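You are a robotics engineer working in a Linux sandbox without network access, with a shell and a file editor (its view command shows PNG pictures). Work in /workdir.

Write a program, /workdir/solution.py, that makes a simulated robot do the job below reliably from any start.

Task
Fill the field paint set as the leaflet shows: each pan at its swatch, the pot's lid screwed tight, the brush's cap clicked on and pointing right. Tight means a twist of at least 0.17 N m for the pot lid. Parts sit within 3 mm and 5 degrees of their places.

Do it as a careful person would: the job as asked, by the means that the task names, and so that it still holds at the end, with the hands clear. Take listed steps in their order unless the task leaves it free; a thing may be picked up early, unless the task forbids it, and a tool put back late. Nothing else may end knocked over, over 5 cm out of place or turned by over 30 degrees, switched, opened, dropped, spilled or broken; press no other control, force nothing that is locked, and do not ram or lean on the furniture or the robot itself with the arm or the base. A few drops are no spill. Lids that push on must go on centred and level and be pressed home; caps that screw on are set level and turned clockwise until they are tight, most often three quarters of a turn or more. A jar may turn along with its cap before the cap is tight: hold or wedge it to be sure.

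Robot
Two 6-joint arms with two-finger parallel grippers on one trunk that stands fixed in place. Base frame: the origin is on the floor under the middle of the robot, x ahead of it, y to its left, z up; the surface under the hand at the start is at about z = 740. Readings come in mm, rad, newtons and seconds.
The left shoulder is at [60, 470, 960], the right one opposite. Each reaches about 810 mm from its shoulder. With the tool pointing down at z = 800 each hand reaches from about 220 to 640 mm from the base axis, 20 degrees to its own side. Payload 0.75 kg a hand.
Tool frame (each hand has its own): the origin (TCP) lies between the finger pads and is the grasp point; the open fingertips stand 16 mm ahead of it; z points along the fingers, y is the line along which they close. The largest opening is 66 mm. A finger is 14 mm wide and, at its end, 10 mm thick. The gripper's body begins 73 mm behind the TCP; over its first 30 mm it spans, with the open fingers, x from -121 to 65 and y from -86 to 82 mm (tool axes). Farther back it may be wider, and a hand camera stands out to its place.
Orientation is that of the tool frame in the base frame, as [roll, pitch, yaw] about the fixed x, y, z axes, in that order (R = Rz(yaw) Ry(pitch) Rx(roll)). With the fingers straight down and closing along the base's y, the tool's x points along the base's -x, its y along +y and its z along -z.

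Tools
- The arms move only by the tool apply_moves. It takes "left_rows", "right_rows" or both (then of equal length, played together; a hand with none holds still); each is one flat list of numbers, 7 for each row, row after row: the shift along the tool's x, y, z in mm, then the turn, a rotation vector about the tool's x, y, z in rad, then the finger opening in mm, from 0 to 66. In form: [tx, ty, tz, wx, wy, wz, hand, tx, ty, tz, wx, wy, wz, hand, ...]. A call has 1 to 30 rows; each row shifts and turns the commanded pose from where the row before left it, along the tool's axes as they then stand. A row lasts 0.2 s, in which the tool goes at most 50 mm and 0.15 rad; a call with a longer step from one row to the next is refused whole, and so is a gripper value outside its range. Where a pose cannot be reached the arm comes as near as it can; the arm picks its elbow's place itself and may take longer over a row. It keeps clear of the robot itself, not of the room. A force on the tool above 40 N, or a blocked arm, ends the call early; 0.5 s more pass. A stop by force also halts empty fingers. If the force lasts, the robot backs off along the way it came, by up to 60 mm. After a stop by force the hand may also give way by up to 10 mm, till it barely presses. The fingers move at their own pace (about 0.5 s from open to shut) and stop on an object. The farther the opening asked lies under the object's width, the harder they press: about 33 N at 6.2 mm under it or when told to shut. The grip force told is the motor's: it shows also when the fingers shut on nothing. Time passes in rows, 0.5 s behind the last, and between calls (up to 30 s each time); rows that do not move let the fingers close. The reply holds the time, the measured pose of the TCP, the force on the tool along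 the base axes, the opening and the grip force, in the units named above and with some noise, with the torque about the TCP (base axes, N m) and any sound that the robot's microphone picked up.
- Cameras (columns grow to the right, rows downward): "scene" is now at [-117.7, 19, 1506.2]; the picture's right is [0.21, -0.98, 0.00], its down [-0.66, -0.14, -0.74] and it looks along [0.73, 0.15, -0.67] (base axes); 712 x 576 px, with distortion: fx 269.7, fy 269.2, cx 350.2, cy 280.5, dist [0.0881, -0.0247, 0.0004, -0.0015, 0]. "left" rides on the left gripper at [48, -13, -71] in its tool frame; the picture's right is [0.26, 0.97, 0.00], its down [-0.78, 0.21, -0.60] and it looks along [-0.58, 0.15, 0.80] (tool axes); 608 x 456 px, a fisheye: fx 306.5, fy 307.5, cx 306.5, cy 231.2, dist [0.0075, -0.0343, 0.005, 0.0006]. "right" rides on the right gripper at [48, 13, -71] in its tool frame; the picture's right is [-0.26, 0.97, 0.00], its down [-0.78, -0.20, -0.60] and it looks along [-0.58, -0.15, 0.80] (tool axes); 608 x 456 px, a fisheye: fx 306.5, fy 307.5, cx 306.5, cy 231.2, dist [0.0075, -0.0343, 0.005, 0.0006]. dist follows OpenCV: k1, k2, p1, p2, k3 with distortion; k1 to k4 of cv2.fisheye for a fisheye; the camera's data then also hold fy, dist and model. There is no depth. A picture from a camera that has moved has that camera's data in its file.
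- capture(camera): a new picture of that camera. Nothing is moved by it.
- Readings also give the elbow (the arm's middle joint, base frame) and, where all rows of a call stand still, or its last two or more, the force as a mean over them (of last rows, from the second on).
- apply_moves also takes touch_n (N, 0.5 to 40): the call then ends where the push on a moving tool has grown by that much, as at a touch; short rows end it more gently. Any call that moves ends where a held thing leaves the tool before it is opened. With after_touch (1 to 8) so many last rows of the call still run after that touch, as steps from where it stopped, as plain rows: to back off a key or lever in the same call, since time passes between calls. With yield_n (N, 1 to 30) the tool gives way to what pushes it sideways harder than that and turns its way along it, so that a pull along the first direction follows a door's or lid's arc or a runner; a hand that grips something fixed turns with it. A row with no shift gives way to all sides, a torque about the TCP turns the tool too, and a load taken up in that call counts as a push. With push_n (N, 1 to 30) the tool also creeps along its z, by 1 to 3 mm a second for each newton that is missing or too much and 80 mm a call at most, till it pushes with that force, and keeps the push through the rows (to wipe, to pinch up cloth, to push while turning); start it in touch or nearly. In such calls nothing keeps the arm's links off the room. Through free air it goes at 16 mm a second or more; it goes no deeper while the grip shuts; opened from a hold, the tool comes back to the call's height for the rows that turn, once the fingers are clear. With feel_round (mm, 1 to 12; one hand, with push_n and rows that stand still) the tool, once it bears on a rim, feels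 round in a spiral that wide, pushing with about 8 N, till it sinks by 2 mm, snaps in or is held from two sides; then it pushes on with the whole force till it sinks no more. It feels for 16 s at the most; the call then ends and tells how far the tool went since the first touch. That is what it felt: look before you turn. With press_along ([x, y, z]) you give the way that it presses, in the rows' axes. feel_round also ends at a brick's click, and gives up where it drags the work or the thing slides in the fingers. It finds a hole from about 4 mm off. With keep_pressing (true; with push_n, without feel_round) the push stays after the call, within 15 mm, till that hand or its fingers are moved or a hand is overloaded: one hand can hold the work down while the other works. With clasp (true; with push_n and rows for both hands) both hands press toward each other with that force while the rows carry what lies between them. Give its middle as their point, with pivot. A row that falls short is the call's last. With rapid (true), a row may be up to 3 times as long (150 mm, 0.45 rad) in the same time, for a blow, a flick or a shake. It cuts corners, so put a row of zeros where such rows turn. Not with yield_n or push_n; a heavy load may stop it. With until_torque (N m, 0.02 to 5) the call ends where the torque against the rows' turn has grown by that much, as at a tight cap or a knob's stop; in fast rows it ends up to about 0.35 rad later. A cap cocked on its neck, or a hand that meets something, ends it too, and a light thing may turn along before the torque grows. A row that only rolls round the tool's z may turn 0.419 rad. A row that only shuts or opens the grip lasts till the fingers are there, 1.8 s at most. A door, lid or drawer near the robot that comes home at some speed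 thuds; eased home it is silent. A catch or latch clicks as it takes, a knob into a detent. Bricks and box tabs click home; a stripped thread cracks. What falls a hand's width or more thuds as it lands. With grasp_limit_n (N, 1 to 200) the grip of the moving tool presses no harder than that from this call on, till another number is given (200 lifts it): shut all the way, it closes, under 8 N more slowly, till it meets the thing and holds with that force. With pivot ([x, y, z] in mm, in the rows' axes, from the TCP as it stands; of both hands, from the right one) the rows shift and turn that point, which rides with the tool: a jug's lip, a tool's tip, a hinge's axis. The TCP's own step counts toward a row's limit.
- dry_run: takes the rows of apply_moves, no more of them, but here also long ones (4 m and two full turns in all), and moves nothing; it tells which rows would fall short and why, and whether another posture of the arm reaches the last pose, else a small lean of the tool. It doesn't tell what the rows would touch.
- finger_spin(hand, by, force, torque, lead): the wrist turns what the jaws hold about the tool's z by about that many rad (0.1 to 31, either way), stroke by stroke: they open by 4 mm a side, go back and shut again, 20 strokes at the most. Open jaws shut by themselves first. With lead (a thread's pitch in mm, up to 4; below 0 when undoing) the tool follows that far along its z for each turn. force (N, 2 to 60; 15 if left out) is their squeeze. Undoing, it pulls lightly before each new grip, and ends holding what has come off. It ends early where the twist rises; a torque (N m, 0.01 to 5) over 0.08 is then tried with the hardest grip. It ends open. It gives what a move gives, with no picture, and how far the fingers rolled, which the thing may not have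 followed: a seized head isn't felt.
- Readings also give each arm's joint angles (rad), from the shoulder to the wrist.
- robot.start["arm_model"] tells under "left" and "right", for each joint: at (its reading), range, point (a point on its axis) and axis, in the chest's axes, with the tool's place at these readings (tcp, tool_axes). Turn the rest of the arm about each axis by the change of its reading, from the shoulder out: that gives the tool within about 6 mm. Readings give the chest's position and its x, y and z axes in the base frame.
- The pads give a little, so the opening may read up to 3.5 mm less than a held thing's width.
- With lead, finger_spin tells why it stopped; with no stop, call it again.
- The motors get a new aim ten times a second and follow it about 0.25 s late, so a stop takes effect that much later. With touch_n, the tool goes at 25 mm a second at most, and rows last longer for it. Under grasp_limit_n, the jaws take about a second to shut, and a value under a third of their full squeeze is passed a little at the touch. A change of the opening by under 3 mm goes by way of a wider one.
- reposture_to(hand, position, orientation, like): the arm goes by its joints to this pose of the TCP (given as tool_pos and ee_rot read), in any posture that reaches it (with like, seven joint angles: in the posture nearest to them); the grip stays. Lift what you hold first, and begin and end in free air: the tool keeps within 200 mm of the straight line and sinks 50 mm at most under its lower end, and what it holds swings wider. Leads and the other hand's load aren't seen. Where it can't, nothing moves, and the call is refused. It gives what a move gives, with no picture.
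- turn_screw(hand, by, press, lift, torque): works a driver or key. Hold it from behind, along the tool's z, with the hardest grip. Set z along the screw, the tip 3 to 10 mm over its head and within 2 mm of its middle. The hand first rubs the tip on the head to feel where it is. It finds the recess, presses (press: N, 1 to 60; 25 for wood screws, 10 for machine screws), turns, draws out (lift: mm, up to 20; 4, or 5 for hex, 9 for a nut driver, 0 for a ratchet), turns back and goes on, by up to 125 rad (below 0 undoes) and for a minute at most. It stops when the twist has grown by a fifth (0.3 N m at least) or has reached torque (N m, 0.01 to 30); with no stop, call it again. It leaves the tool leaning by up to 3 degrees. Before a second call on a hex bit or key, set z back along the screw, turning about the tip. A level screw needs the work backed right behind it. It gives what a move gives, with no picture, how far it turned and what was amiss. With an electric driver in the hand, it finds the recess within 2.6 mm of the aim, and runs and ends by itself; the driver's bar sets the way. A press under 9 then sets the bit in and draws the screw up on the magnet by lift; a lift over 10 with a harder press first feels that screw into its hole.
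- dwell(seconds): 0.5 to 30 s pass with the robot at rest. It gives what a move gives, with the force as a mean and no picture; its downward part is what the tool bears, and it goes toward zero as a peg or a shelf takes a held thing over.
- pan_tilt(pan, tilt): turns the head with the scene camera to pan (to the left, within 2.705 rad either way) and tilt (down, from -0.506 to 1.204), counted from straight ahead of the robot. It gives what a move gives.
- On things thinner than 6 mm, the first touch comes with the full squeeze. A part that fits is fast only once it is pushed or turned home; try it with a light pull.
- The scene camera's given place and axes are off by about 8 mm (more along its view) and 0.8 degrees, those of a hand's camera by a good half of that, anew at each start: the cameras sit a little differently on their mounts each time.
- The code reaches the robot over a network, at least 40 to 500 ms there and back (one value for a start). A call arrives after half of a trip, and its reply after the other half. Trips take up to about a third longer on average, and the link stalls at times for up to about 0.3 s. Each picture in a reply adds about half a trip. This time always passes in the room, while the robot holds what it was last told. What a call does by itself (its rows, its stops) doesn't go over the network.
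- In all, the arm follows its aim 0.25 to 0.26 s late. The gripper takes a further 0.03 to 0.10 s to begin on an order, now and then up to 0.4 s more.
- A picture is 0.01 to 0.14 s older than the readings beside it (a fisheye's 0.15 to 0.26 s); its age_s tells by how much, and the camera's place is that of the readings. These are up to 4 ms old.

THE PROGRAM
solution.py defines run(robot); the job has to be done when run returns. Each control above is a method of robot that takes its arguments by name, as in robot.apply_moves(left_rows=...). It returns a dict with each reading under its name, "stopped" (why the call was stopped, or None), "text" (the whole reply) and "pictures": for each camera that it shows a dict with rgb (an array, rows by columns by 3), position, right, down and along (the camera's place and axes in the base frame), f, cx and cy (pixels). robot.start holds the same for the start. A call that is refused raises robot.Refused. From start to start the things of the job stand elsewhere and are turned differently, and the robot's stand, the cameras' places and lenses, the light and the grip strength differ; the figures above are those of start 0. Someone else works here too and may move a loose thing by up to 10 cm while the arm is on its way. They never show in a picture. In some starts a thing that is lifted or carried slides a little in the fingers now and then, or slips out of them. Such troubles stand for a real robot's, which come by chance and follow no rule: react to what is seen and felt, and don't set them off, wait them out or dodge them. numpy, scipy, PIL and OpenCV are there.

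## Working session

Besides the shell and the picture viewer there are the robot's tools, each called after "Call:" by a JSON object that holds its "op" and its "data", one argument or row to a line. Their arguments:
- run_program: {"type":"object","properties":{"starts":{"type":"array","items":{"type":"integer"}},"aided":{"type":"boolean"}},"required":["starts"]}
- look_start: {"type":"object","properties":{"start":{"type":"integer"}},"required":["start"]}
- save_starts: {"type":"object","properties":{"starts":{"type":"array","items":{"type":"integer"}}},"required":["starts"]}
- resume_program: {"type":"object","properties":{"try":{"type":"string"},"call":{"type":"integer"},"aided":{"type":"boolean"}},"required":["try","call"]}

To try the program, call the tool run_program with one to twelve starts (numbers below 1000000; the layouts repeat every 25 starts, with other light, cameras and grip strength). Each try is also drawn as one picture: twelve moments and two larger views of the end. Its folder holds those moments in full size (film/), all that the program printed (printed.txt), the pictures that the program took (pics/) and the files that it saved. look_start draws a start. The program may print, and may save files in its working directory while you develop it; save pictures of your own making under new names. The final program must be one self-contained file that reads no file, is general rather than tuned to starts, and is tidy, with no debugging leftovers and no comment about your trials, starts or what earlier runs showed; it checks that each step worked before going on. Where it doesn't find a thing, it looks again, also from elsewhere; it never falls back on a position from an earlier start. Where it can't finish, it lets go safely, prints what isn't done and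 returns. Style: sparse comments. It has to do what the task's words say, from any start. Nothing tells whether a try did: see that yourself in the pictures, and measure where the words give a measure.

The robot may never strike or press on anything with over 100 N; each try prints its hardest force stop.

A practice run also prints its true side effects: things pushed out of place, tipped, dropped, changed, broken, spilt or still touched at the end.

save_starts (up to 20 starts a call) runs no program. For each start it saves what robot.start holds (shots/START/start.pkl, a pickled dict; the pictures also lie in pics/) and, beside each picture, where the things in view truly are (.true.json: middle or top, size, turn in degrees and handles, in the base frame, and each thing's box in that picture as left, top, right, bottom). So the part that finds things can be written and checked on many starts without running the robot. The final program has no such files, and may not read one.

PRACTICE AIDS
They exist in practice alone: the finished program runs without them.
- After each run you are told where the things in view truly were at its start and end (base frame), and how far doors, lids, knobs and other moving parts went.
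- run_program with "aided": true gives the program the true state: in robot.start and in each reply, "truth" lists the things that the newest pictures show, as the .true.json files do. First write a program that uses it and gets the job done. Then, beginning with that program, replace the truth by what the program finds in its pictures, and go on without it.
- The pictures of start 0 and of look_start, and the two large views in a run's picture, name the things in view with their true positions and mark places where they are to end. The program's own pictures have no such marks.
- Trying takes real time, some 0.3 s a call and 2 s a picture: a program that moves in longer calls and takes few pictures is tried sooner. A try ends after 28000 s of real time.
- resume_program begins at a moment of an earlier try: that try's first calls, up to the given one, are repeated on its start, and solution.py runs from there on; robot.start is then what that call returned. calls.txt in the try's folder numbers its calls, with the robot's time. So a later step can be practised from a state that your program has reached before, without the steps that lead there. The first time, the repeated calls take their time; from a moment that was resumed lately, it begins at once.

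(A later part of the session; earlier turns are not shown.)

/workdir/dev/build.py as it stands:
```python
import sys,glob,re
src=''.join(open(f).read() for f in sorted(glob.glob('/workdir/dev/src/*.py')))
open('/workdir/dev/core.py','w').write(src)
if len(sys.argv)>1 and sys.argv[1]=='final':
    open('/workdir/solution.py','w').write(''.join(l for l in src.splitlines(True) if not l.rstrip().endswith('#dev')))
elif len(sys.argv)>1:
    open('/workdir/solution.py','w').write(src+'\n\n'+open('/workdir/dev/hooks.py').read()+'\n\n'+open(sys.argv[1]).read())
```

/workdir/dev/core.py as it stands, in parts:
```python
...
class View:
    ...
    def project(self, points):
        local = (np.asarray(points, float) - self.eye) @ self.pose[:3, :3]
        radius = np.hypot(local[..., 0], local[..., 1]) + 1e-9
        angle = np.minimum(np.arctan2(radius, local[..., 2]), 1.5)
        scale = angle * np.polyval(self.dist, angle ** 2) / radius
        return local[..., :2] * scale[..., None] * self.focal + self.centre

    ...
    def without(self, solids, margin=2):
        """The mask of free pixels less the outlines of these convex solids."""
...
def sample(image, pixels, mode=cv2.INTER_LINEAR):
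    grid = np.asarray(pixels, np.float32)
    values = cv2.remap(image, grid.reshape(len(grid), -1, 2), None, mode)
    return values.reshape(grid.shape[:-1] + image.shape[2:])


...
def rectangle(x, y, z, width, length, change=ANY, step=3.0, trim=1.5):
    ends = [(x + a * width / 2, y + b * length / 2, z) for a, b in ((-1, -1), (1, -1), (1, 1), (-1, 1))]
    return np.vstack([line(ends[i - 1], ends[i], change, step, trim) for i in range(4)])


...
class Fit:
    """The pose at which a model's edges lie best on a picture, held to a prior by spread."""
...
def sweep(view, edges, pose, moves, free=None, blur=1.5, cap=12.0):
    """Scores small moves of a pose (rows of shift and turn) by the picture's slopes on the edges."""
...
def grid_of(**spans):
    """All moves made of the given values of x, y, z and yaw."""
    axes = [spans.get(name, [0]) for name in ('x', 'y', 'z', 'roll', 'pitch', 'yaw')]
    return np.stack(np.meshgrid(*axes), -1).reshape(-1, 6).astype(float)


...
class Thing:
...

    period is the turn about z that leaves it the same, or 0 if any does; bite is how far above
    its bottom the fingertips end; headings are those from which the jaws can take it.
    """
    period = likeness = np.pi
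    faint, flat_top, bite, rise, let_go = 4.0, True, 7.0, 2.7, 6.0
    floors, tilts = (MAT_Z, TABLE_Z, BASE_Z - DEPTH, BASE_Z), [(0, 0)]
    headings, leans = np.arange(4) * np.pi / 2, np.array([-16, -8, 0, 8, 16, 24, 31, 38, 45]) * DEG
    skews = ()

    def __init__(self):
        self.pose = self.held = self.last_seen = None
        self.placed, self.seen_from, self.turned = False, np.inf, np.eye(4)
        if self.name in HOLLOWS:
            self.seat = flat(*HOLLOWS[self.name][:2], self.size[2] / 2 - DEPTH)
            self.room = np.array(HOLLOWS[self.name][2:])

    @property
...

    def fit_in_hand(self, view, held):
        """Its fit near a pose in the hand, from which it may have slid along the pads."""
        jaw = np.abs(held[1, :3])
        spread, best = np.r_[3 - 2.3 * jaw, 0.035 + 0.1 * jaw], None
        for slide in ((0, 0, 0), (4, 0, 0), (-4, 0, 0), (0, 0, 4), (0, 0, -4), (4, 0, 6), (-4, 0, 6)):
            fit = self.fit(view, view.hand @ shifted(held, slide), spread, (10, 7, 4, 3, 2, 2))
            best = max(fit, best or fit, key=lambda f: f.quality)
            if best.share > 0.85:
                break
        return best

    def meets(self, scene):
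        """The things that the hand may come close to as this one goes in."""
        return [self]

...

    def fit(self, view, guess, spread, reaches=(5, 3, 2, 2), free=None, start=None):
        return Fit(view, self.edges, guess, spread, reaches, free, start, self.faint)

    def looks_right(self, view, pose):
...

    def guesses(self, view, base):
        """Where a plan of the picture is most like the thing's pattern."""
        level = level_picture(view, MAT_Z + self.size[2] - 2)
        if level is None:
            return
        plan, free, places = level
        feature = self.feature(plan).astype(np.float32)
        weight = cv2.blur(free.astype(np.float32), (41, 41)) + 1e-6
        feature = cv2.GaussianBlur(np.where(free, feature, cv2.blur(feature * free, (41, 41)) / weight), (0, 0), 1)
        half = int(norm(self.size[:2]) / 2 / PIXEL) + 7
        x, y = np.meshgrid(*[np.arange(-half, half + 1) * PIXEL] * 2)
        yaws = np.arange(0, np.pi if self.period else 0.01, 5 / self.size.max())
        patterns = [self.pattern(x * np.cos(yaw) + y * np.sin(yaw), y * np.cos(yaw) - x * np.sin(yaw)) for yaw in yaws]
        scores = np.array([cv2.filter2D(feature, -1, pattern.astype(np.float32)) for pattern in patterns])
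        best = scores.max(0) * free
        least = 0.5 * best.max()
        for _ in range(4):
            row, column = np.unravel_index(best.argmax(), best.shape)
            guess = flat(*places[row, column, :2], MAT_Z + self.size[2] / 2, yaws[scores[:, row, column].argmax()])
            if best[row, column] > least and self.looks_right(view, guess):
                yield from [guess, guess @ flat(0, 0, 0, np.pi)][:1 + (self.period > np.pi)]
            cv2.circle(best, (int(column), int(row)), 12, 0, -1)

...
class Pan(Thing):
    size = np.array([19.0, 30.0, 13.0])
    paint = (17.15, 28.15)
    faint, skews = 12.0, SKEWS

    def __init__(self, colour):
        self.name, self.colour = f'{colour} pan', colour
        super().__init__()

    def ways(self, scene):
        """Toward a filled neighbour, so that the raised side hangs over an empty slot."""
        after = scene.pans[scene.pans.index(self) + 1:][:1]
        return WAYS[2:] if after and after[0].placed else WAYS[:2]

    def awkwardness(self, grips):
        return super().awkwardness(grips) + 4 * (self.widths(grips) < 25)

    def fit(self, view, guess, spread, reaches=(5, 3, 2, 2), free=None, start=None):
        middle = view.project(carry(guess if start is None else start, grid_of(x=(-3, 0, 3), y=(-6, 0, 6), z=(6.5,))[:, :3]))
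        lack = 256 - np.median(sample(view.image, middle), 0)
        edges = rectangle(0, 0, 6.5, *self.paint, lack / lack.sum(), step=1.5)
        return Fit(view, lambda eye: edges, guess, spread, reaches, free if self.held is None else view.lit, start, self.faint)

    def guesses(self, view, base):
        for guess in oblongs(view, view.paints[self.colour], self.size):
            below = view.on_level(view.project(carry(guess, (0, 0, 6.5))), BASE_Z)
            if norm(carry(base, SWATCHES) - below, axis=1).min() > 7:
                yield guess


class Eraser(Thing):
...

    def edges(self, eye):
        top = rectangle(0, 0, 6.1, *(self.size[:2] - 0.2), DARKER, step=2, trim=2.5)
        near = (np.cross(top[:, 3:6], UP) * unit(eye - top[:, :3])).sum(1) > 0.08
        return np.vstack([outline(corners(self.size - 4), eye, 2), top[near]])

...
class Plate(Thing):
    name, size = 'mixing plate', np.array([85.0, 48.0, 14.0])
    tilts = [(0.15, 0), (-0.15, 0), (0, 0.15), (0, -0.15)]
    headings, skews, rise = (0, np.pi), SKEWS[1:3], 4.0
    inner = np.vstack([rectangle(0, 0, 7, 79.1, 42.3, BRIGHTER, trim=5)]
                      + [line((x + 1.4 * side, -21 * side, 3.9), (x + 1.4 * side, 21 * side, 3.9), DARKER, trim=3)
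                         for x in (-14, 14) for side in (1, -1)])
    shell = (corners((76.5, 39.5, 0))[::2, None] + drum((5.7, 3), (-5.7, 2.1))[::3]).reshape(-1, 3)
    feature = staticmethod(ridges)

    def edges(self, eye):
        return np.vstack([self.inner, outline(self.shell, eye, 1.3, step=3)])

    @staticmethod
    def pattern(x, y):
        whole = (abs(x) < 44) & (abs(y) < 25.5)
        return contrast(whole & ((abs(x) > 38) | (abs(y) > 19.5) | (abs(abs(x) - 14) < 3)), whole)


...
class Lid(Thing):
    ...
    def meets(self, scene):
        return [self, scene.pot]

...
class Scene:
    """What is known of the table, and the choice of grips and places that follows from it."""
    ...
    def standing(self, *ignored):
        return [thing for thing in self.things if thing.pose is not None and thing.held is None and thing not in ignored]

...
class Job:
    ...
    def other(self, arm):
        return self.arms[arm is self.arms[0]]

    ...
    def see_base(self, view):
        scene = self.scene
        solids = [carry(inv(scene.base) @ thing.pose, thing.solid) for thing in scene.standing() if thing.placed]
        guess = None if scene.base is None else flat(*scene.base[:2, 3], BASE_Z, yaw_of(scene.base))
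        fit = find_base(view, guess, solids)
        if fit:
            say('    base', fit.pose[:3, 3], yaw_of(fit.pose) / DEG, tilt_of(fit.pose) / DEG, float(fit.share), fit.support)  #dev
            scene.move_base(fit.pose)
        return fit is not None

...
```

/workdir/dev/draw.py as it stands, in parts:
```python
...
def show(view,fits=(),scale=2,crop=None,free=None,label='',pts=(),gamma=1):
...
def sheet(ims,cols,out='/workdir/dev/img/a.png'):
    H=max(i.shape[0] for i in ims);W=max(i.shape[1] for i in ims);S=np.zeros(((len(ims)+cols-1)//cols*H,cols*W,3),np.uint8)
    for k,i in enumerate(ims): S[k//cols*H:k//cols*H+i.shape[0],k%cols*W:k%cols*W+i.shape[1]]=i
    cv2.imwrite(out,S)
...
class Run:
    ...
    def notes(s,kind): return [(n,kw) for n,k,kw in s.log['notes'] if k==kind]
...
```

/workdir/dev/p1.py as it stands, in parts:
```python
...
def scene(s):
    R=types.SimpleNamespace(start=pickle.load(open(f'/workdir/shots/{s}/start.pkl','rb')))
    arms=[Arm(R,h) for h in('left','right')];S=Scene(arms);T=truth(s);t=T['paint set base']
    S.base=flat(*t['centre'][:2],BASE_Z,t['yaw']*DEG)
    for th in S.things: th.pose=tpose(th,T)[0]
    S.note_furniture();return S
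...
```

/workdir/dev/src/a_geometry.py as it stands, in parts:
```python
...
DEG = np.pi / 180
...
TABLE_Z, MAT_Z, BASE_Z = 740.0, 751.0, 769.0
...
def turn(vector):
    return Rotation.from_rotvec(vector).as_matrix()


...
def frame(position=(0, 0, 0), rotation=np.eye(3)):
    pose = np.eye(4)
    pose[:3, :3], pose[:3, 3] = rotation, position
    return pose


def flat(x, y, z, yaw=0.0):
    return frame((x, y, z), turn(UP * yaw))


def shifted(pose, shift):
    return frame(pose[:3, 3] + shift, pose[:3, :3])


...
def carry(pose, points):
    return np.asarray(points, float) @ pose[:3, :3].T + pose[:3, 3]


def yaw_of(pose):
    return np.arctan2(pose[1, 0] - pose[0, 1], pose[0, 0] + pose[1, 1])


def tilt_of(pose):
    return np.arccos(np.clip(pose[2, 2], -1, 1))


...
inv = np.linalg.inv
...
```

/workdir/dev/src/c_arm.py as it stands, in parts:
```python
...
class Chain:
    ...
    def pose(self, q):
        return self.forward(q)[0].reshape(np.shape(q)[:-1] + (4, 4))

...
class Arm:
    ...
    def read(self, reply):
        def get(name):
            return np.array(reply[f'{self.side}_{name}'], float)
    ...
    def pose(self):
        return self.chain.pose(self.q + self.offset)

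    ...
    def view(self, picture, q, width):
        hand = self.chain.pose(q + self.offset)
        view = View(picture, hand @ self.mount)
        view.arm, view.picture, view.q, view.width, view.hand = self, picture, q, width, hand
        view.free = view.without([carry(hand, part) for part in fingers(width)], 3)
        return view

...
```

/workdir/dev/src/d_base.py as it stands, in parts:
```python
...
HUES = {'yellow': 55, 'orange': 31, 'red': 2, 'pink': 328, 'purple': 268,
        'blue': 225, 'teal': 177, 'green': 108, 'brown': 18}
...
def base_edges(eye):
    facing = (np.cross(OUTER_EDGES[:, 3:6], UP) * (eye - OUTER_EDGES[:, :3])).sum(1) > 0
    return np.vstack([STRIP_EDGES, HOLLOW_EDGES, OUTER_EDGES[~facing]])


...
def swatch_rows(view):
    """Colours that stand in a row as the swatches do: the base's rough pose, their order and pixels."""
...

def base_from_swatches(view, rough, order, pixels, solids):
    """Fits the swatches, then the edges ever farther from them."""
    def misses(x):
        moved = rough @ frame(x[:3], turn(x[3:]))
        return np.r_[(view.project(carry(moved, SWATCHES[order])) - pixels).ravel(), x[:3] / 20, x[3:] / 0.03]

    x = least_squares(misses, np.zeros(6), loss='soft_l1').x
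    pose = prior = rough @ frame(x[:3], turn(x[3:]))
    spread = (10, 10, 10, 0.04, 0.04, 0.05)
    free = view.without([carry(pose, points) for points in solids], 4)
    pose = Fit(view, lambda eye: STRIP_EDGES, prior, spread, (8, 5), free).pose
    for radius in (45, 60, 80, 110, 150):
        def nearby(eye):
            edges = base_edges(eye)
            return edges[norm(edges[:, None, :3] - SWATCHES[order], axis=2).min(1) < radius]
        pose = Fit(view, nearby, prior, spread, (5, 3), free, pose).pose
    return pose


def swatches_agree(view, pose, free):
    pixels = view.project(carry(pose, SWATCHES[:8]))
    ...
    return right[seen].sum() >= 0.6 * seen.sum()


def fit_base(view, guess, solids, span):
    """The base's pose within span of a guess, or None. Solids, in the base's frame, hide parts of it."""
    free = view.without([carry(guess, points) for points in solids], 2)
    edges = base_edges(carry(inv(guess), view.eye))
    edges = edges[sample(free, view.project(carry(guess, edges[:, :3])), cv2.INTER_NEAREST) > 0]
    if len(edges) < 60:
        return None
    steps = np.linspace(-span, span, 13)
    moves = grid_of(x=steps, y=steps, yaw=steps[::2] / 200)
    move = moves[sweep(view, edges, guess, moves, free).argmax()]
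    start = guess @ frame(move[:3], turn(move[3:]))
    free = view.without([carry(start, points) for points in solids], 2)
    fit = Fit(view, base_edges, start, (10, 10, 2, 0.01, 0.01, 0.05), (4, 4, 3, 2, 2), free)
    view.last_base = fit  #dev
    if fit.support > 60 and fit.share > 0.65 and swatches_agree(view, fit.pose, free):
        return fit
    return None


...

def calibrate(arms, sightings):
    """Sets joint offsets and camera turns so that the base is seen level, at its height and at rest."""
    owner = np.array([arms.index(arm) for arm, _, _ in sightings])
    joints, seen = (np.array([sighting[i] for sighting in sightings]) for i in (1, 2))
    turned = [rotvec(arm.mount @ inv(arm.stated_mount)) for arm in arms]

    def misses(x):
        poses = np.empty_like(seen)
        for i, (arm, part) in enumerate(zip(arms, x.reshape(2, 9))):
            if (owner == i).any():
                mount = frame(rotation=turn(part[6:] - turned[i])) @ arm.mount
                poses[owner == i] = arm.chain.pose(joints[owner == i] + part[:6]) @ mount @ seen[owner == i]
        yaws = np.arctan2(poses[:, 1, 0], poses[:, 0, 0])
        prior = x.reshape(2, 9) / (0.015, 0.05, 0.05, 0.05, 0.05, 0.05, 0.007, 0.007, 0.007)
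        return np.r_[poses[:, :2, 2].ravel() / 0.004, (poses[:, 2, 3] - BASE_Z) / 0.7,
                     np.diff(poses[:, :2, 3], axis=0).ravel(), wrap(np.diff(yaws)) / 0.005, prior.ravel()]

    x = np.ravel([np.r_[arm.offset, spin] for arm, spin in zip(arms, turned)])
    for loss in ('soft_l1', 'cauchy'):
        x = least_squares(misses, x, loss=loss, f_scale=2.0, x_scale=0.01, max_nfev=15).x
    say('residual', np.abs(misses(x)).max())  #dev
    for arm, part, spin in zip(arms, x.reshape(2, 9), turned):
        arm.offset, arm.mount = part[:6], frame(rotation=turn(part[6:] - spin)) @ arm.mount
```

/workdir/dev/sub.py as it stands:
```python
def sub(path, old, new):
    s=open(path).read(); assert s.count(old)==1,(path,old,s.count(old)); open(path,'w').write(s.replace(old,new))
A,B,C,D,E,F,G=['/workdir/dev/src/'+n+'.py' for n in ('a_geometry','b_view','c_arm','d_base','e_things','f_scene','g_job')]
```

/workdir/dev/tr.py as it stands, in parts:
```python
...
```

```bash
cd /workdir/dev; export OMP_NUM_THREADS=1 OPENBLAS_NUM_THREADS=1; python - <<'EOF'
from sub import *
# base model with the things in it
s=open(D).read()
s=s.replace('''def base_from_swatches(view, rough, order, pixels, solids):''','''def hidden(view, pose, filling, margin):
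    return view.without([carry(pose @ thing.seat, thing.solid) for thing in filling], margin)


def base_from_swatches(view, rough, order, pixels, filling):''')
s=s.replace("free = view.without([carry(pose, points) for points in solids], 4)","free = hidden(view, pose, filling, 4)")
a=s.index('def fit_base(');b=s.index('def calibrate(')
s=s[:a]+'''def filled_edges(view, pose, filling):
    """The base's edges that the things in it leave in view, and the marks on those things."""
    parts = [(base_edges(carry(inv(pose), view.eye)), filling)]
    parts += [(thing.marks + np.r_[thing.seat[:3, 3], np.zeros(6)], [other for other in filling if other.size[2] > 20])
              for thing in filling if len(thing.marks)]
    return np.vstack([edges[sample(hidden(view, pose, things, 2), view.project(carry(pose, edges[:, :3])), cv2.INTER_NEAREST) > 0]
                      for edges, things in parts])


def fit_base(view, guess, filling, span):
    """The pose of the base, with these things in it, within span of a guess, or None."""
    edges = filled_edges(view, guess, filling)
    if len(edges) < 60:
        return None
    steps = np.linspace(-span, span, 13)
    moves = grid_of(x=steps, y=steps, yaw=steps[::2] / 200)
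    move = moves[sweep(view, edges, guess, moves).argmax()]
    start = guess @ frame(move[:3], turn(move[3:]))
    edges = filled_edges(view, start, filling)
    if len(edges) < 60:
        return None
    fit = Fit(view, lambda eye: edges, start, (10, 10, 1, 0.004, 0.004, 0.05), (4, 4, 3, 2, 2))
    view.last_base = fit  #dev
    if fit.support > 60 and fit.share > 0.6 and swatches_agree(view, fit.pose, hidden(view, fit.pose, filling, 2)):
        return fit
    return None


def find_base(view, guess=None, filling=()):
    fit = None if guess is None else fit_base(view, guess, filling, 6.0)
    if fit is None or fit.share < 0.75:
        fits = [fit_base(view, base_from_swatches(view, *row, filling), filling, 1.0) for row in swatch_rows(view)]
        fit = max(filter(None, fits + [fit]), key=lambda f: f.support, default=None)
    return fit


'''+s[b:]
open(D,'w').write(s)
s=open(E).read()
a=s.index("    def fit(self, view, guess, spread, reaches=(5, 3, 2, 2), free=None, start=None):\n        middle");b=s.index("    def guesses(self, view, base):\n        for guess in oblongs")
s=s[:a]+'''    def edges(self, eye):
        return self.marks

'''+s[b:]
s=s.replace('''    paint = (17.15, 28.15)
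''','')
s=s.replace('''        self.name, self.colour = f'{colour} pan', colour
''','''        self.name, self.colour = f'{colour} pan', colour
        lack = 1.1 - cv2.cvtColor(np.float32([[(HUES[colour], 0.85, 0.85)]]), cv2.COLOR_HSV2RGB)[0, 0]
        self.marks = rectangle(0, 0, 6.5, 17.05, 28.05, lack / lack.sum(), step=1.5)
''')
s=s.replace('''    def fit(self, view, guess, spread, reaches=(5, 3, 2, 2), free=None, start=None):
        return Fit(view, self.edges, guess, spread, reaches, free, start, self.faint)
''','''    def fit(self, view, guess, spread, reaches):
        paint_in_hand = isinstance(self, Pan) and self.held is not None
        return Fit(view, self.edges, guess, spread, reaches, view.lit if paint_in_hand else None, faint=self.faint)
''')
s=s.replace("    skews = ()\n","    skews = marks = ()\n")
s=s.replace("    inner = np.vstack([rectangle(0, 0, 7, 79.1","    marks = np.vstack([rectangle(0, 0, 7, 79.1").replace("self.inner","self.marks")
a=s.index("    def fit_in_hand(");b=s.index('''    def meets(self, scene):
        """The things''')
s=s[:a]+'''    def fit_in_hand(self, view, held):
        """Its fit at a pose in the hand, or nearby if it has plainly slid between the pads."""
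        best = still = self.fit(view, view.hand @ held, (0.15, 0.15, 0.15, 0.004, 0.004, 0.004), (9, 6, 4, 3, 2, 2))
        jaw = np.abs(held[1, :3])
        for slide in ((0, 0, 0), (4, 0, 0), (-4, 0, 0), (0, 0, 4), (0, 0, -4), (4, 0, 6), (-4, 0, 6)):
            if best.share > 0.82:
                break
            fit = self.fit(view, view.hand @ shifted(held, slide), np.r_[2 - 1.5 * jaw, 0.02 + 0.06 * jaw], (10, 7, 4, 3, 2, 2))
            best = max(best, fit, key=lambda f: f.quality + 0.12 * (f is still))
        return best

'''+s[b:]
open(E,'w').write(s)
sub(G,'''        solids = [carry(inv(scene.base) @ thing.pose, thing.solid) for thing in scene.standing() if thing.placed]
''','')
sub(G,"find_base(view, guess, solids)","find_base(view, guess, [thing for thing in scene.standing() if thing.placed])")
EOF
python build.py; cat > t11.py <<'EOF'
from tr import *
import time
ims=[]
for name,calls in (('015_start3',(338,340,344,347,318,300,327)),('015_start8',(336,342,379,381,390))):
    R=Run(name)
    for n in calls:
        v=R.view(n);S=Scene([]);T=things(R.log['calls'][n-1][2]) ;t=T['paint set base']
        g=flat(t['centre'][0]+2,t['centre'][1]+2,BASE_Z,t['yaw']*DEG)
        for m,kw in R.notes('held'):
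            if m==n: v.free=v.without([carry(kw['pose'],[x for x in S.things if x.name==kw['name']][0].solid)],4)
        k={318:11,300:10}.get(n,12)
        t0=time.time();f=find_base(v,g,S.things[:k]);l=v.last_base
        print(name,n,f is not None,l.pose[:3,3]-(*t['centre'][:2],BASE_Z),round(yaw_of(l.pose)/DEG-t['yaw'],2),round(tilt_of(l.pose)/DEG,2),round(l.share,2),l.support,round(time.time()-t0,2))
        ims.append(show(v,[l],scale=1,label=f'{n}',gamma=.8))
sheet(ims[:3]+ims[7:10],3)
EOF
python t11.py
```

```text
015_start3 338 True [-2.25 -1.29  0.09] -0.67 0.31 0.89 351 0.3
015_start3 340 False [-1.93 -1.49  0.64] -0.89 0.26 0.5 191 0.4
015_start3 344 False [-1.82 -1.09  0.27] -0.74 0.23 0.52 201 0.32
015_start3 347 True [-1.49 -1.01 -0.09] -0.73 0.14 0.79 670 0.55
015_start3 318 True [-2.59  0.07  0.21] -0.82 0.1 0.79 266 0.15
015_start3 300 True [-1.96 -1.27  0.57] -0.82 0.11 0.91 485 0.23
015_start3 327 True [-2.1  -0.26  0.41] -0.9 0.06 0.75 512 0.33
015_start8 336 True [1.98 1.69 1.7 ] 0.58 0.26 0.83 378 0.27
015_start8 342 True [-26.77  13.29   8.12] 1.78 2.29 0.3 80 1.0
015_start8 379 True [1.94 1.7  1.65] 0.63 0.16 0.83 411 0.27
015_start8 381 True [2.08 1.55 1.56] 0.51 0.18 0.84 382 0.25
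015_start8 390 True [1.97 1.85 1.39] 0.24 0.24 0.81 424 0.3
```

View /workdir/dev/img/a.png

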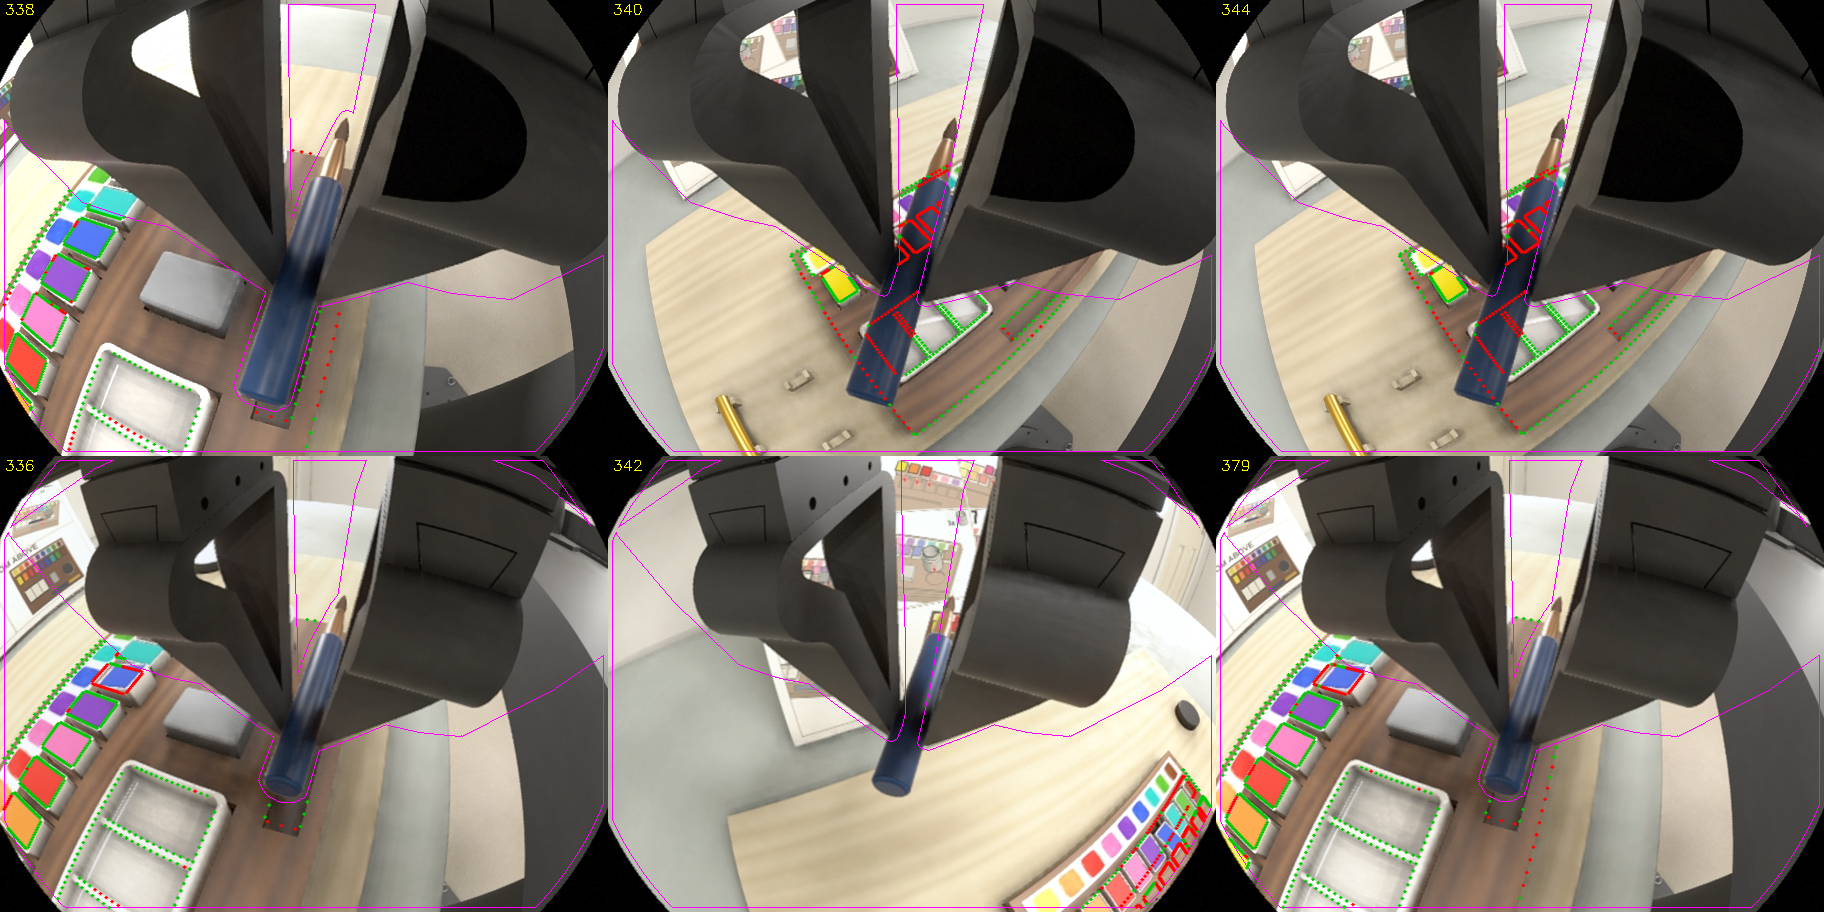

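```bash
cd /workdir/dev; ls -la . src; wc -l src/*.py; cat src/a_geometry.py src/b_view.py
```

```text
.:
total 1108
drwxr-xr-x 5 agent agent   4096 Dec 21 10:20 .
drwxr-xr-x 7 agent agent   4096 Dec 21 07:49 ..
drwxr-xr-x 2 agent agent   4096 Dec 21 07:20 __pycache__
-rw-r--r-- 1 agent agent 740742 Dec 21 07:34 basefit.pkl
-rw-r--r-- 1 agent agent   5956 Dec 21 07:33 basefit.py
-rw-r--r-- 1 agent agent    454 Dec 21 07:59 build.py
-rw-r--r-- 1 agent agent   2654 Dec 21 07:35 calib0.py
-rw-r--r-- 1 agent agent   1978 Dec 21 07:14 cam.py
-rw-r--r-- 1 agent agent  77874 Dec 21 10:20 core.py
-rw-r--r-- 1 agent agent   2753 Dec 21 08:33 draw.py
-rw-r--r-- 1 agent agent   1161 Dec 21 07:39 fing0.py
-rw-r--r-- 1 agent agent   3222 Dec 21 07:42 fing1.py
-rw-r--r-- 1 agent agent  89128 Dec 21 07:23 fric.pkl
-rw-r--r-- 1 agent agent    969 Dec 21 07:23 fric.py
-rw-r--r-- 1 agent agent   1123 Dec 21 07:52 fric2.py
-rw-r--r-- 1 agent agent   2090 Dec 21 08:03 hooks.py
drwxr-xr-x 2 agent agent   4096 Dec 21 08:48 img
-rw-r--r-- 1 agent agent   1250 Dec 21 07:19 kin.py
-rw-r--r-- 1 agent agent   1476 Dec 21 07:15 mot.py
-rw-r--r-- 1 agent agent    961 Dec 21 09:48 p1.py
-rw-r--r-- 1 agent agent    892 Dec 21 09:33 p2.py
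-rw-r--r-- 1 agent agent   1426 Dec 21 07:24 plot.py
-rw-r--r-- 1 agent agent    868 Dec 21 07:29 rect0.py
-rw-r--r-- 1 agent agent    671 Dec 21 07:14 sheet.py
drwxr-xr-x 2 agent agent   4096 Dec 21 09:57 src
-rw-r--r-- 1 agent agent    262 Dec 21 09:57 sub.py
-rw-r--r-- 1 agent agent   1525 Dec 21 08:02 t1.py
-rw-r--r-- 1 agent agent    507 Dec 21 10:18 t10.py
-rw-r--r-- 1 agent agent    868 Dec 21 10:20 t11.py
-rw-r--r-- 1 agent agent   1307 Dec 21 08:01 t2.py
-rw-r--r-- 1 agent agent    712 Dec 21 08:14 t3.py
-rw-r--r-- 1 agent agent    915 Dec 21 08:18 t4.py
-rw-r--r-- 1 agent agent   2263 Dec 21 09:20 t5.py
-rw-r--r-- 1 agent agent    749 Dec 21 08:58 t6.py
-rw-r--r-- 1 agent agent   1315 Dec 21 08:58 t7.py
-rw-r--r-- 1 agent agent   1723 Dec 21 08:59 t8.py
-rw-r--r-- 1 agent agent    564 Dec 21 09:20 t9.py
-rw-r--r-- 1 agent agent    784 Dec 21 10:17 tr.py
-rw-r--r-- 1 agent agent   1000 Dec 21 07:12 truth.py
-rw-r--r-- 1 agent agent    169 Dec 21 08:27 v1.py
-rw-r--r-- 1 agent agent    441 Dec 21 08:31 v2.py
-rw-r--r-- 1 agent agent    407 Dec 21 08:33 v3.py
-rw-r--r-- 1 agent agent   1092 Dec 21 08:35 v4.py
-rw-r--r-- 1 agent agent   2244 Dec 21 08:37 v5.py
-rw-r--r-- 1 agent agent    605 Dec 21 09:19 v6.py
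-rw-r--r-- 1 agent agent    871 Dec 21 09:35 v7.py
-rw-r--r-- 1 agent agent    521 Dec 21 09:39 v8.py
-rw-r--r-- 1 agent agent   1538 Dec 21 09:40 v9.py
-rw-r--r-- 1 agent agent    689 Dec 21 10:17 vv.py
-rw-r--r-- 1 agent agent   6191 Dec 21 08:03 x1.py
-rw-r--r-- 1 agent agent   1699 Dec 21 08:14 x2.py
-rw-r--r-- 1 agent agent   3519 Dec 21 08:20 x3.py
-rw-r--r-- 1 agent agent   1981 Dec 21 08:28 x4.py
-rw-r--r-- 1 agent agent   2164 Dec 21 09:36 x5.py
-rw-r--r-- 1 agent agent    368 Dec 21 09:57 x6.py

src:
total 104
drwxr-xr-x 2 agent agent  4096 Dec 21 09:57 .
drwxr-xr-x 5 agent agent  4096 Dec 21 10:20 ..
-rw-r--r-- 1 agent agent  2413 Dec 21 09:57 a_geometry.py
-rw-r--r-- 1 agent agent  9616 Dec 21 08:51 b_view.py
-rw-r--r-- 1 agent agent 12540 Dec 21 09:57 c_arm.py
-rw-r--r-- 1 agent agent  8253 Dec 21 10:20 d_base.py
-rw-r--r-- 1 agent agent 18773 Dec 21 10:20 e_things.py
-rw-r--r-- 1 agent agent  8857 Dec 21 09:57 f_scene.py
-rw-r--r-- 1 agent agent 17422 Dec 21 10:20 g_job.py
   97 src/a_geometry.py
  195 src/b_view.py
  247 src/c_arm.py
  159 src/d_base.py
  422 src/e_things.py
  148 src/f_scene.py
  368 src/g_job.py
 1636 total
"""Fills the field paint set: pans, eraser, mixing plate, pot and lid, brush and cap.

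Lengths are in mm and poses are 4x4 matrices in the robot's base frame. A hand's pose is that
of its fingertips, and a thing's pose is that of its middle.
"""
from functools import cached_property
from itertools import product

import cv2
import numpy as np
from scipy.optimize import least_squares
from scipy.spatial.transform import Rotation

DEG = np.pi / 180
UP = np.array([0.0, 0.0, 1.0])
TABLE_Z, MAT_Z, BASE_Z = 740.0, 751.0, 769.0
FIELD = (190.0, 700.0), (-480.0, 520.0)


def say(*a): pass  #dev
def note(*a, **k): pass  #dev
class Trouble(Exception):
    """A step did not go as meant."""


# ---------------------------------------------------------------- geometry

def turn(vector):
    return Rotation.from_rotvec(vector).as_matrix()


def rotvec(matrix):
    return Rotation.from_matrix(matrix[..., :3, :3]).as_rotvec()


def frame(position=(0, 0, 0), rotation=np.eye(3)):
    pose = np.eye(4)
    pose[:3, :3], pose[:3, 3] = rotation, position
    return pose


def flat(x, y, z, yaw=0.0):
    return frame((x, y, z), turn(UP * yaw))


def shifted(pose, shift):
    return frame(pose[:3, 3] + shift, pose[:3, :3])


def raised(pose, height):
    return shifted(pose, UP * height)


def carry(pose, points):
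    return np.asarray(points, float) @ pose[:3, :3].T + pose[:3, 3]


def yaw_of(pose):
    return np.arctan2(pose[1, 0] - pose[0, 1], pose[0, 0] + pose[1, 1])


def tilt_of(pose):
    return np.arccos(np.clip(pose[2, 2], -1, 1))


def slant(hands):
    """How far fingers point from straight down."""
    return np.arccos(np.clip(-hands[..., 2, 2], -1, 1))


def wrap(angle, period=2 * np.pi):
    return (angle + period / 2) % period - period / 2


def unit(vector):
    return vector / (np.linalg.norm(vector, axis=-1, keepdims=True) + 1e-12)


def apart(a, b):
    return np.linalg.norm(a[:2, 3] - b[:2, 3])


def alike(a, b, distance, angle):
    return norm(a[:3, 3] - b[:3, 3]) < distance and norm(rotvec(inv(a) @ b)) < angle


def pointing(heading, lean=0.0, roll=0.0):
    """Fingers down with the camera looking toward heading; a lean swings the tips that way."""
    return Rotation.from_euler('xyz', [roll, -lean, heading]).as_matrix() @ np.diag([-1.0, 1, -1])


def corners(size):
    return np.array(list(product((-0.5, 0.5), repeat=3))) * size


inv = np.linalg.inv
norm = np.linalg.norm


# ---------------------------------------------------------------- pictures and edge fitting

ANY, BRIGHTER, DARKER = np.zeros(3), np.full(3, 1 / 3), np.full(3, -1 / 3)


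class View:
    """A hand camera's fisheye picture with the camera's pose."""

    def __init__(self, picture, pose):
        self.image = picture['rgb'].astype(np.float32)
        self.focal = np.array([picture['f'], picture['fy']])
        self.centre = np.array([picture['cx'], picture['cy']])
        self.dist = np.r_[picture['dist'][::-1], 1]
        self.pose = pose
        lit = np.zeros(self.image.shape[:2], np.uint8)
        cv2.fillConvexPoly(lit, cv2.convexHull(cv2.findNonZero((self.image.max(2) > 25).astype(np.uint8))), 1)
        self.free = self.lit = cv2.erode(lit, np.ones((9, 9)), borderValue=0)

    @property
    def eye(self):
        return self.pose[:3, 3]

    @cached_property
    def brightness(self):
        return np.percentile(self.image.max(2)[self.free > 0], 80) / 255

    @cached_property
    def paints(self):
        return paint_masks(self.image)

    def project(self, points):
        local = (np.asarray(points, float) - self.eye) @ self.pose[:3, :3]
        radius = np.hypot(local[..., 0], local[..., 1]) + 1e-9
        angle = np.minimum(np.arctan2(radius, local[..., 2]), 1.5)
        scale = angle * np.polyval(self.dist, angle ** 2) / radius
        return local[..., :2] * scale[..., None] * self.focal + self.centre

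    def rays(self, pixels):
        plane = (np.asarray(pixels, float) - self.centre) / self.focal
        angle = radius = norm(plane, axis=-1, keepdims=True)
        for _ in range(8):
            angle = radius / np.polyval(self.dist, angle ** 2)
        return np.concatenate([unit(plane) * np.sin(angle), np.cos(angle)], -1) @ self.pose[:3, :3].T

    def on_level(self, pixels, z):
        rays = self.rays(pixels)
        return self.eye + rays * (z - self.eye[2]) / np.minimum(rays[..., 2:], -0.02)

    def covers(self, points):
        """Whether points lie in the working field and are seen from near and from above."""
        points = np.atleast_2d(points)
        back = self.eye - points
        within = np.all([(points[..., i] > low) & (points[..., i] < high) for i, (low, high) in enumerate(FIELD)], 0)
        return (within & (norm(back, axis=-1) < 310) & (unit(back)[..., 2] > 0.5)
                & (sample(self.lit, self.project(points), cv2.INTER_NEAREST) > 0))

    def without(self, solids, margin=2):
        """The mask of free pixels less the outlines of these convex solids."""
        free = self.free.copy()
        for points in solids:
            between = (points[:, None] + points[None]).reshape(-1, 3) / 2
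            hull = cv2.convexHull(self.project(between).round().astype(np.int32))
            cv2.fillConvexPoly(free, hull, 0)
            cv2.polylines(free, [hull], True, 0, 2 * margin + 1)
        return free


def sample(image, pixels, mode=cv2.INTER_LINEAR):
    grid = np.asarray(pixels, np.float32)
    values = cv2.remap(image, grid.reshape(len(grid), -1, 2), None, mode)
    return values.reshape(grid.shape[:-1] + image.shape[2:])


def line(a, b, change=ANY, step=3.0, trim=1.5):
    """Edge points: place, direction, and the change of colour from the edge's left to its right."""
    a, b = np.array(a, float), np.array(b, float)
    length, way = norm(b - a), unit(b - a)
    along = np.linspace(trim, length - trim, max(2, round(length / step)))
    return np.c_[a + along[:, None] * way, np.tile(np.r_[way, change], (len(along), 1))]


def rectangle(x, y, z, width, length, change=ANY, step=3.0, trim=1.5):
    ends = [(x + a * width / 2, y + b * length / 2, z) for a, b in ((-1, -1), (1, -1), (1, 1), (-1, 1))]
    return np.vstack([line(ends[i - 1], ends[i], change, step, trim) for i in range(4)])


def ring(x, y, z, radius, change=ANY, count=48):
    angle = np.arange(count) * 2 * np.pi / count
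    cos, sin, zero = np.cos(angle), np.sin(angle), np.zeros(count)
    return np.c_[x + radius * cos, y + radius * sin, z + zero, -sin, cos, zero, np.tile(change, (count, 1))]


def outline(points, eye, rounding=0.0, change=ANY, step=2.0):
    """Edge points round a convex solid as seen from eye, with the solid on their left."""
    rays = points - eye
    ahead = unit(rays.mean(0))
    across = unit(np.cross(ahead, (0.6, 0.8, 0.01)))
    plane = rays @ np.c_[across, np.cross(across, ahead)] / (rays @ ahead)[:, None]
    ends = points[cv2.convexHull(plane.astype(np.float32), returnPoints=False)[:, 0]]
    sides = np.roll(ends, -1, 0) - ends
    starts = np.r_[0, np.cumsum(norm(sides, axis=1))]
    along = np.arange(step / 2, starts[-1], step)
    side = np.searchsorted(starts, along) - 1
    way = unit(sides[side])
    place = ends[side] + way * (along - starts[side])[:, None]
    return np.c_[place + rounding * unit(np.cross(way, eye - place)), way, np.tile(change, (len(way), 1))]


def drum(*levels, axis=2):
    """Points of a round solid with these (height, radius) pairs."""
    return np.roll(np.vstack([ring(0, 0, z, radius, count=36)[:, :3] for z, radius in levels]), axis - 2, 1)


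def edge_pixels(view, edges, pose):
    pixels = view.project(carry(pose, edges[:, :3]))
    along = unit(view.project(carry(pose, edges[:, :3] + edges[:, 3:6])) - pixels)
    return pixels, along, along[:, ::-1] * [-1, 1]


def response(steps, change):
    signed = (steps * change).sum(-1)
    return np.where(change.any(-1), signed, norm(steps, axis=-1) / np.sqrt(3))


def find_edges(view, edges, pose, reach):
    """Where the picture shows each edge point, looking up to reach pixels across it."""
    pixels, along, across = edge_pixels(view, edges, pose)
    offsets = np.arange(-reach - 1.25, reach + 1.3, 0.5)
    grid = pixels[:, None] + across[:, None] * offsets[:, None]
    profile = sum(sample(view.image, grid + along[:, None] * side) for side in (-1.5, 0, 1.5)) / 3
    steps = response(profile[:, 3:] - profile[:, :-3], edges[:, None, 6:])
    offsets = offsets[1:-4] + 0.75
    before, here, after = steps[:, :-2], steps[:, 1:-1], steps[:, 2:]
    peaks = here * ((here >= before) & (here > after))
    best = (np.minimum(peaks, 30 + peaks / 4) * np.exp(-(offsets / (reach + 1)) ** 2)).argmax(1)
    pick = np.arange(len(edges)), best
    bend = np.minimum(before[pick] - 2 * here[pick] + after[pick], -1e-6)
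    offset = offsets[best] + 0.25 * np.clip((before[pick] - after[pick]) / bend, -1, 1)
    return pixels + across * offset[:, None], across, peaks[pick]


def pose_jacobian(view, points, pose):
    """Pixels moved for a shift along, and a turn about, each of the pose's own axes."""
    pixels = view.project(carry(pose, points))
    moves = [np.tile(axis, (len(points), 1)) for axis in np.eye(3)] + [np.cross(axis, points) for axis in np.eye(3)]
    return np.stack([(view.project(carry(pose, points + move * 1e-3)) - pixels) * 1e3 for move in moves], -1)


class Fit:
    """The pose at which a model's edges lie best on a picture, held to a prior by spread."""

    def __init__(self, view, model, prior, spread, reaches, free=None, start=None, faint=4.0):
        free = view.free if free is None else free
        stiffness = np.diag(0.7 / np.square(spread))
        self.pose = prior if start is None else start
        self.seen = self.share = self.support = self.quality = 0.0
        for reach in reaches:
            edges = model(carry(inv(self.pose), view.eye))
            seen = sample(free, view.project(carry(self.pose, edges[:, :3])), cv2.INTER_NEAREST) > 0
            edges = edges[seen]
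            if len(edges) < 6:
                return
            found, across, strength = find_edges(view, edges, self.pose, reach)
            trust = np.clip(strength / faint - 0.7, 0, 1)
            slope = np.einsum('ni,nij->nj', across, pose_jacobian(view, edges[:, :3], self.pose))
            for scale in (reach / 2, reach / 3, reach / 5, reach / 6):
                miss = ((found - view.project(carry(self.pose, edges[:, :3]))) * across).sum(1)
                weight = trust / (1 + (miss / (scale + 0.2)) ** 2)
                back = inv(self.pose) @ prior
                normal = slope.T @ (slope * weight[:, None]) + stiffness
                step = np.linalg.solve(normal, slope.T @ (weight * miss) + stiffness @ np.r_[back[:3, 3], rotvec(back)])
                self.pose = self.pose @ frame(step[:3], turn(step[3:]))
        good = (np.abs(miss) < 0.9) & (strength > faint)
        self.seen, self.share, self.support = seen.mean(), good.mean(), good.sum()
        self.quality = np.mean(trust / (1 + (miss / 0.7) ** 2))
        self.edges, self.good, self.miss, self.found = edges, good, miss, found  #dev


def sweep(view, edges, pose, moves, free=None, blur=1.5, cap=12.0):
    """Scores small moves of a pose (rows of shift and turn) by the picture's slopes on the edges."""
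    free = view.free if free is None else free
    smooth = cv2.GaussianBlur(view.image, (0, 0), blur)
    slopes = [cv2.Sobel(smooth, -1, *order, scale=blur / 4) * free[..., None] for order in ((1, 0), (0, 1))]
    pixels, _, across = edge_pixels(view, edges, pose)
    grid = pixels[:, None] + np.einsum('nij,mj->nmi', pose_jacobian(view, edges[:, :3], pose), moves)
    steps = sum(sample(slopes[i], grid) * across[:, i, None, None] for i in (0, 1))
    return np.clip(response(steps, edges[:, None, 6:]), 0, cap).mean(0)


def grid_of(**spans):
    """All moves made of the given values of x, y, z and yaw."""
    axes = [spans.get(name, [0]) for name in ('x', 'y', 'z', 'roll', 'pitch', 'yaw')]
    return np.stack(np.meshgrid(*axes), -1).reshape(-1, 6).astype(float)
```

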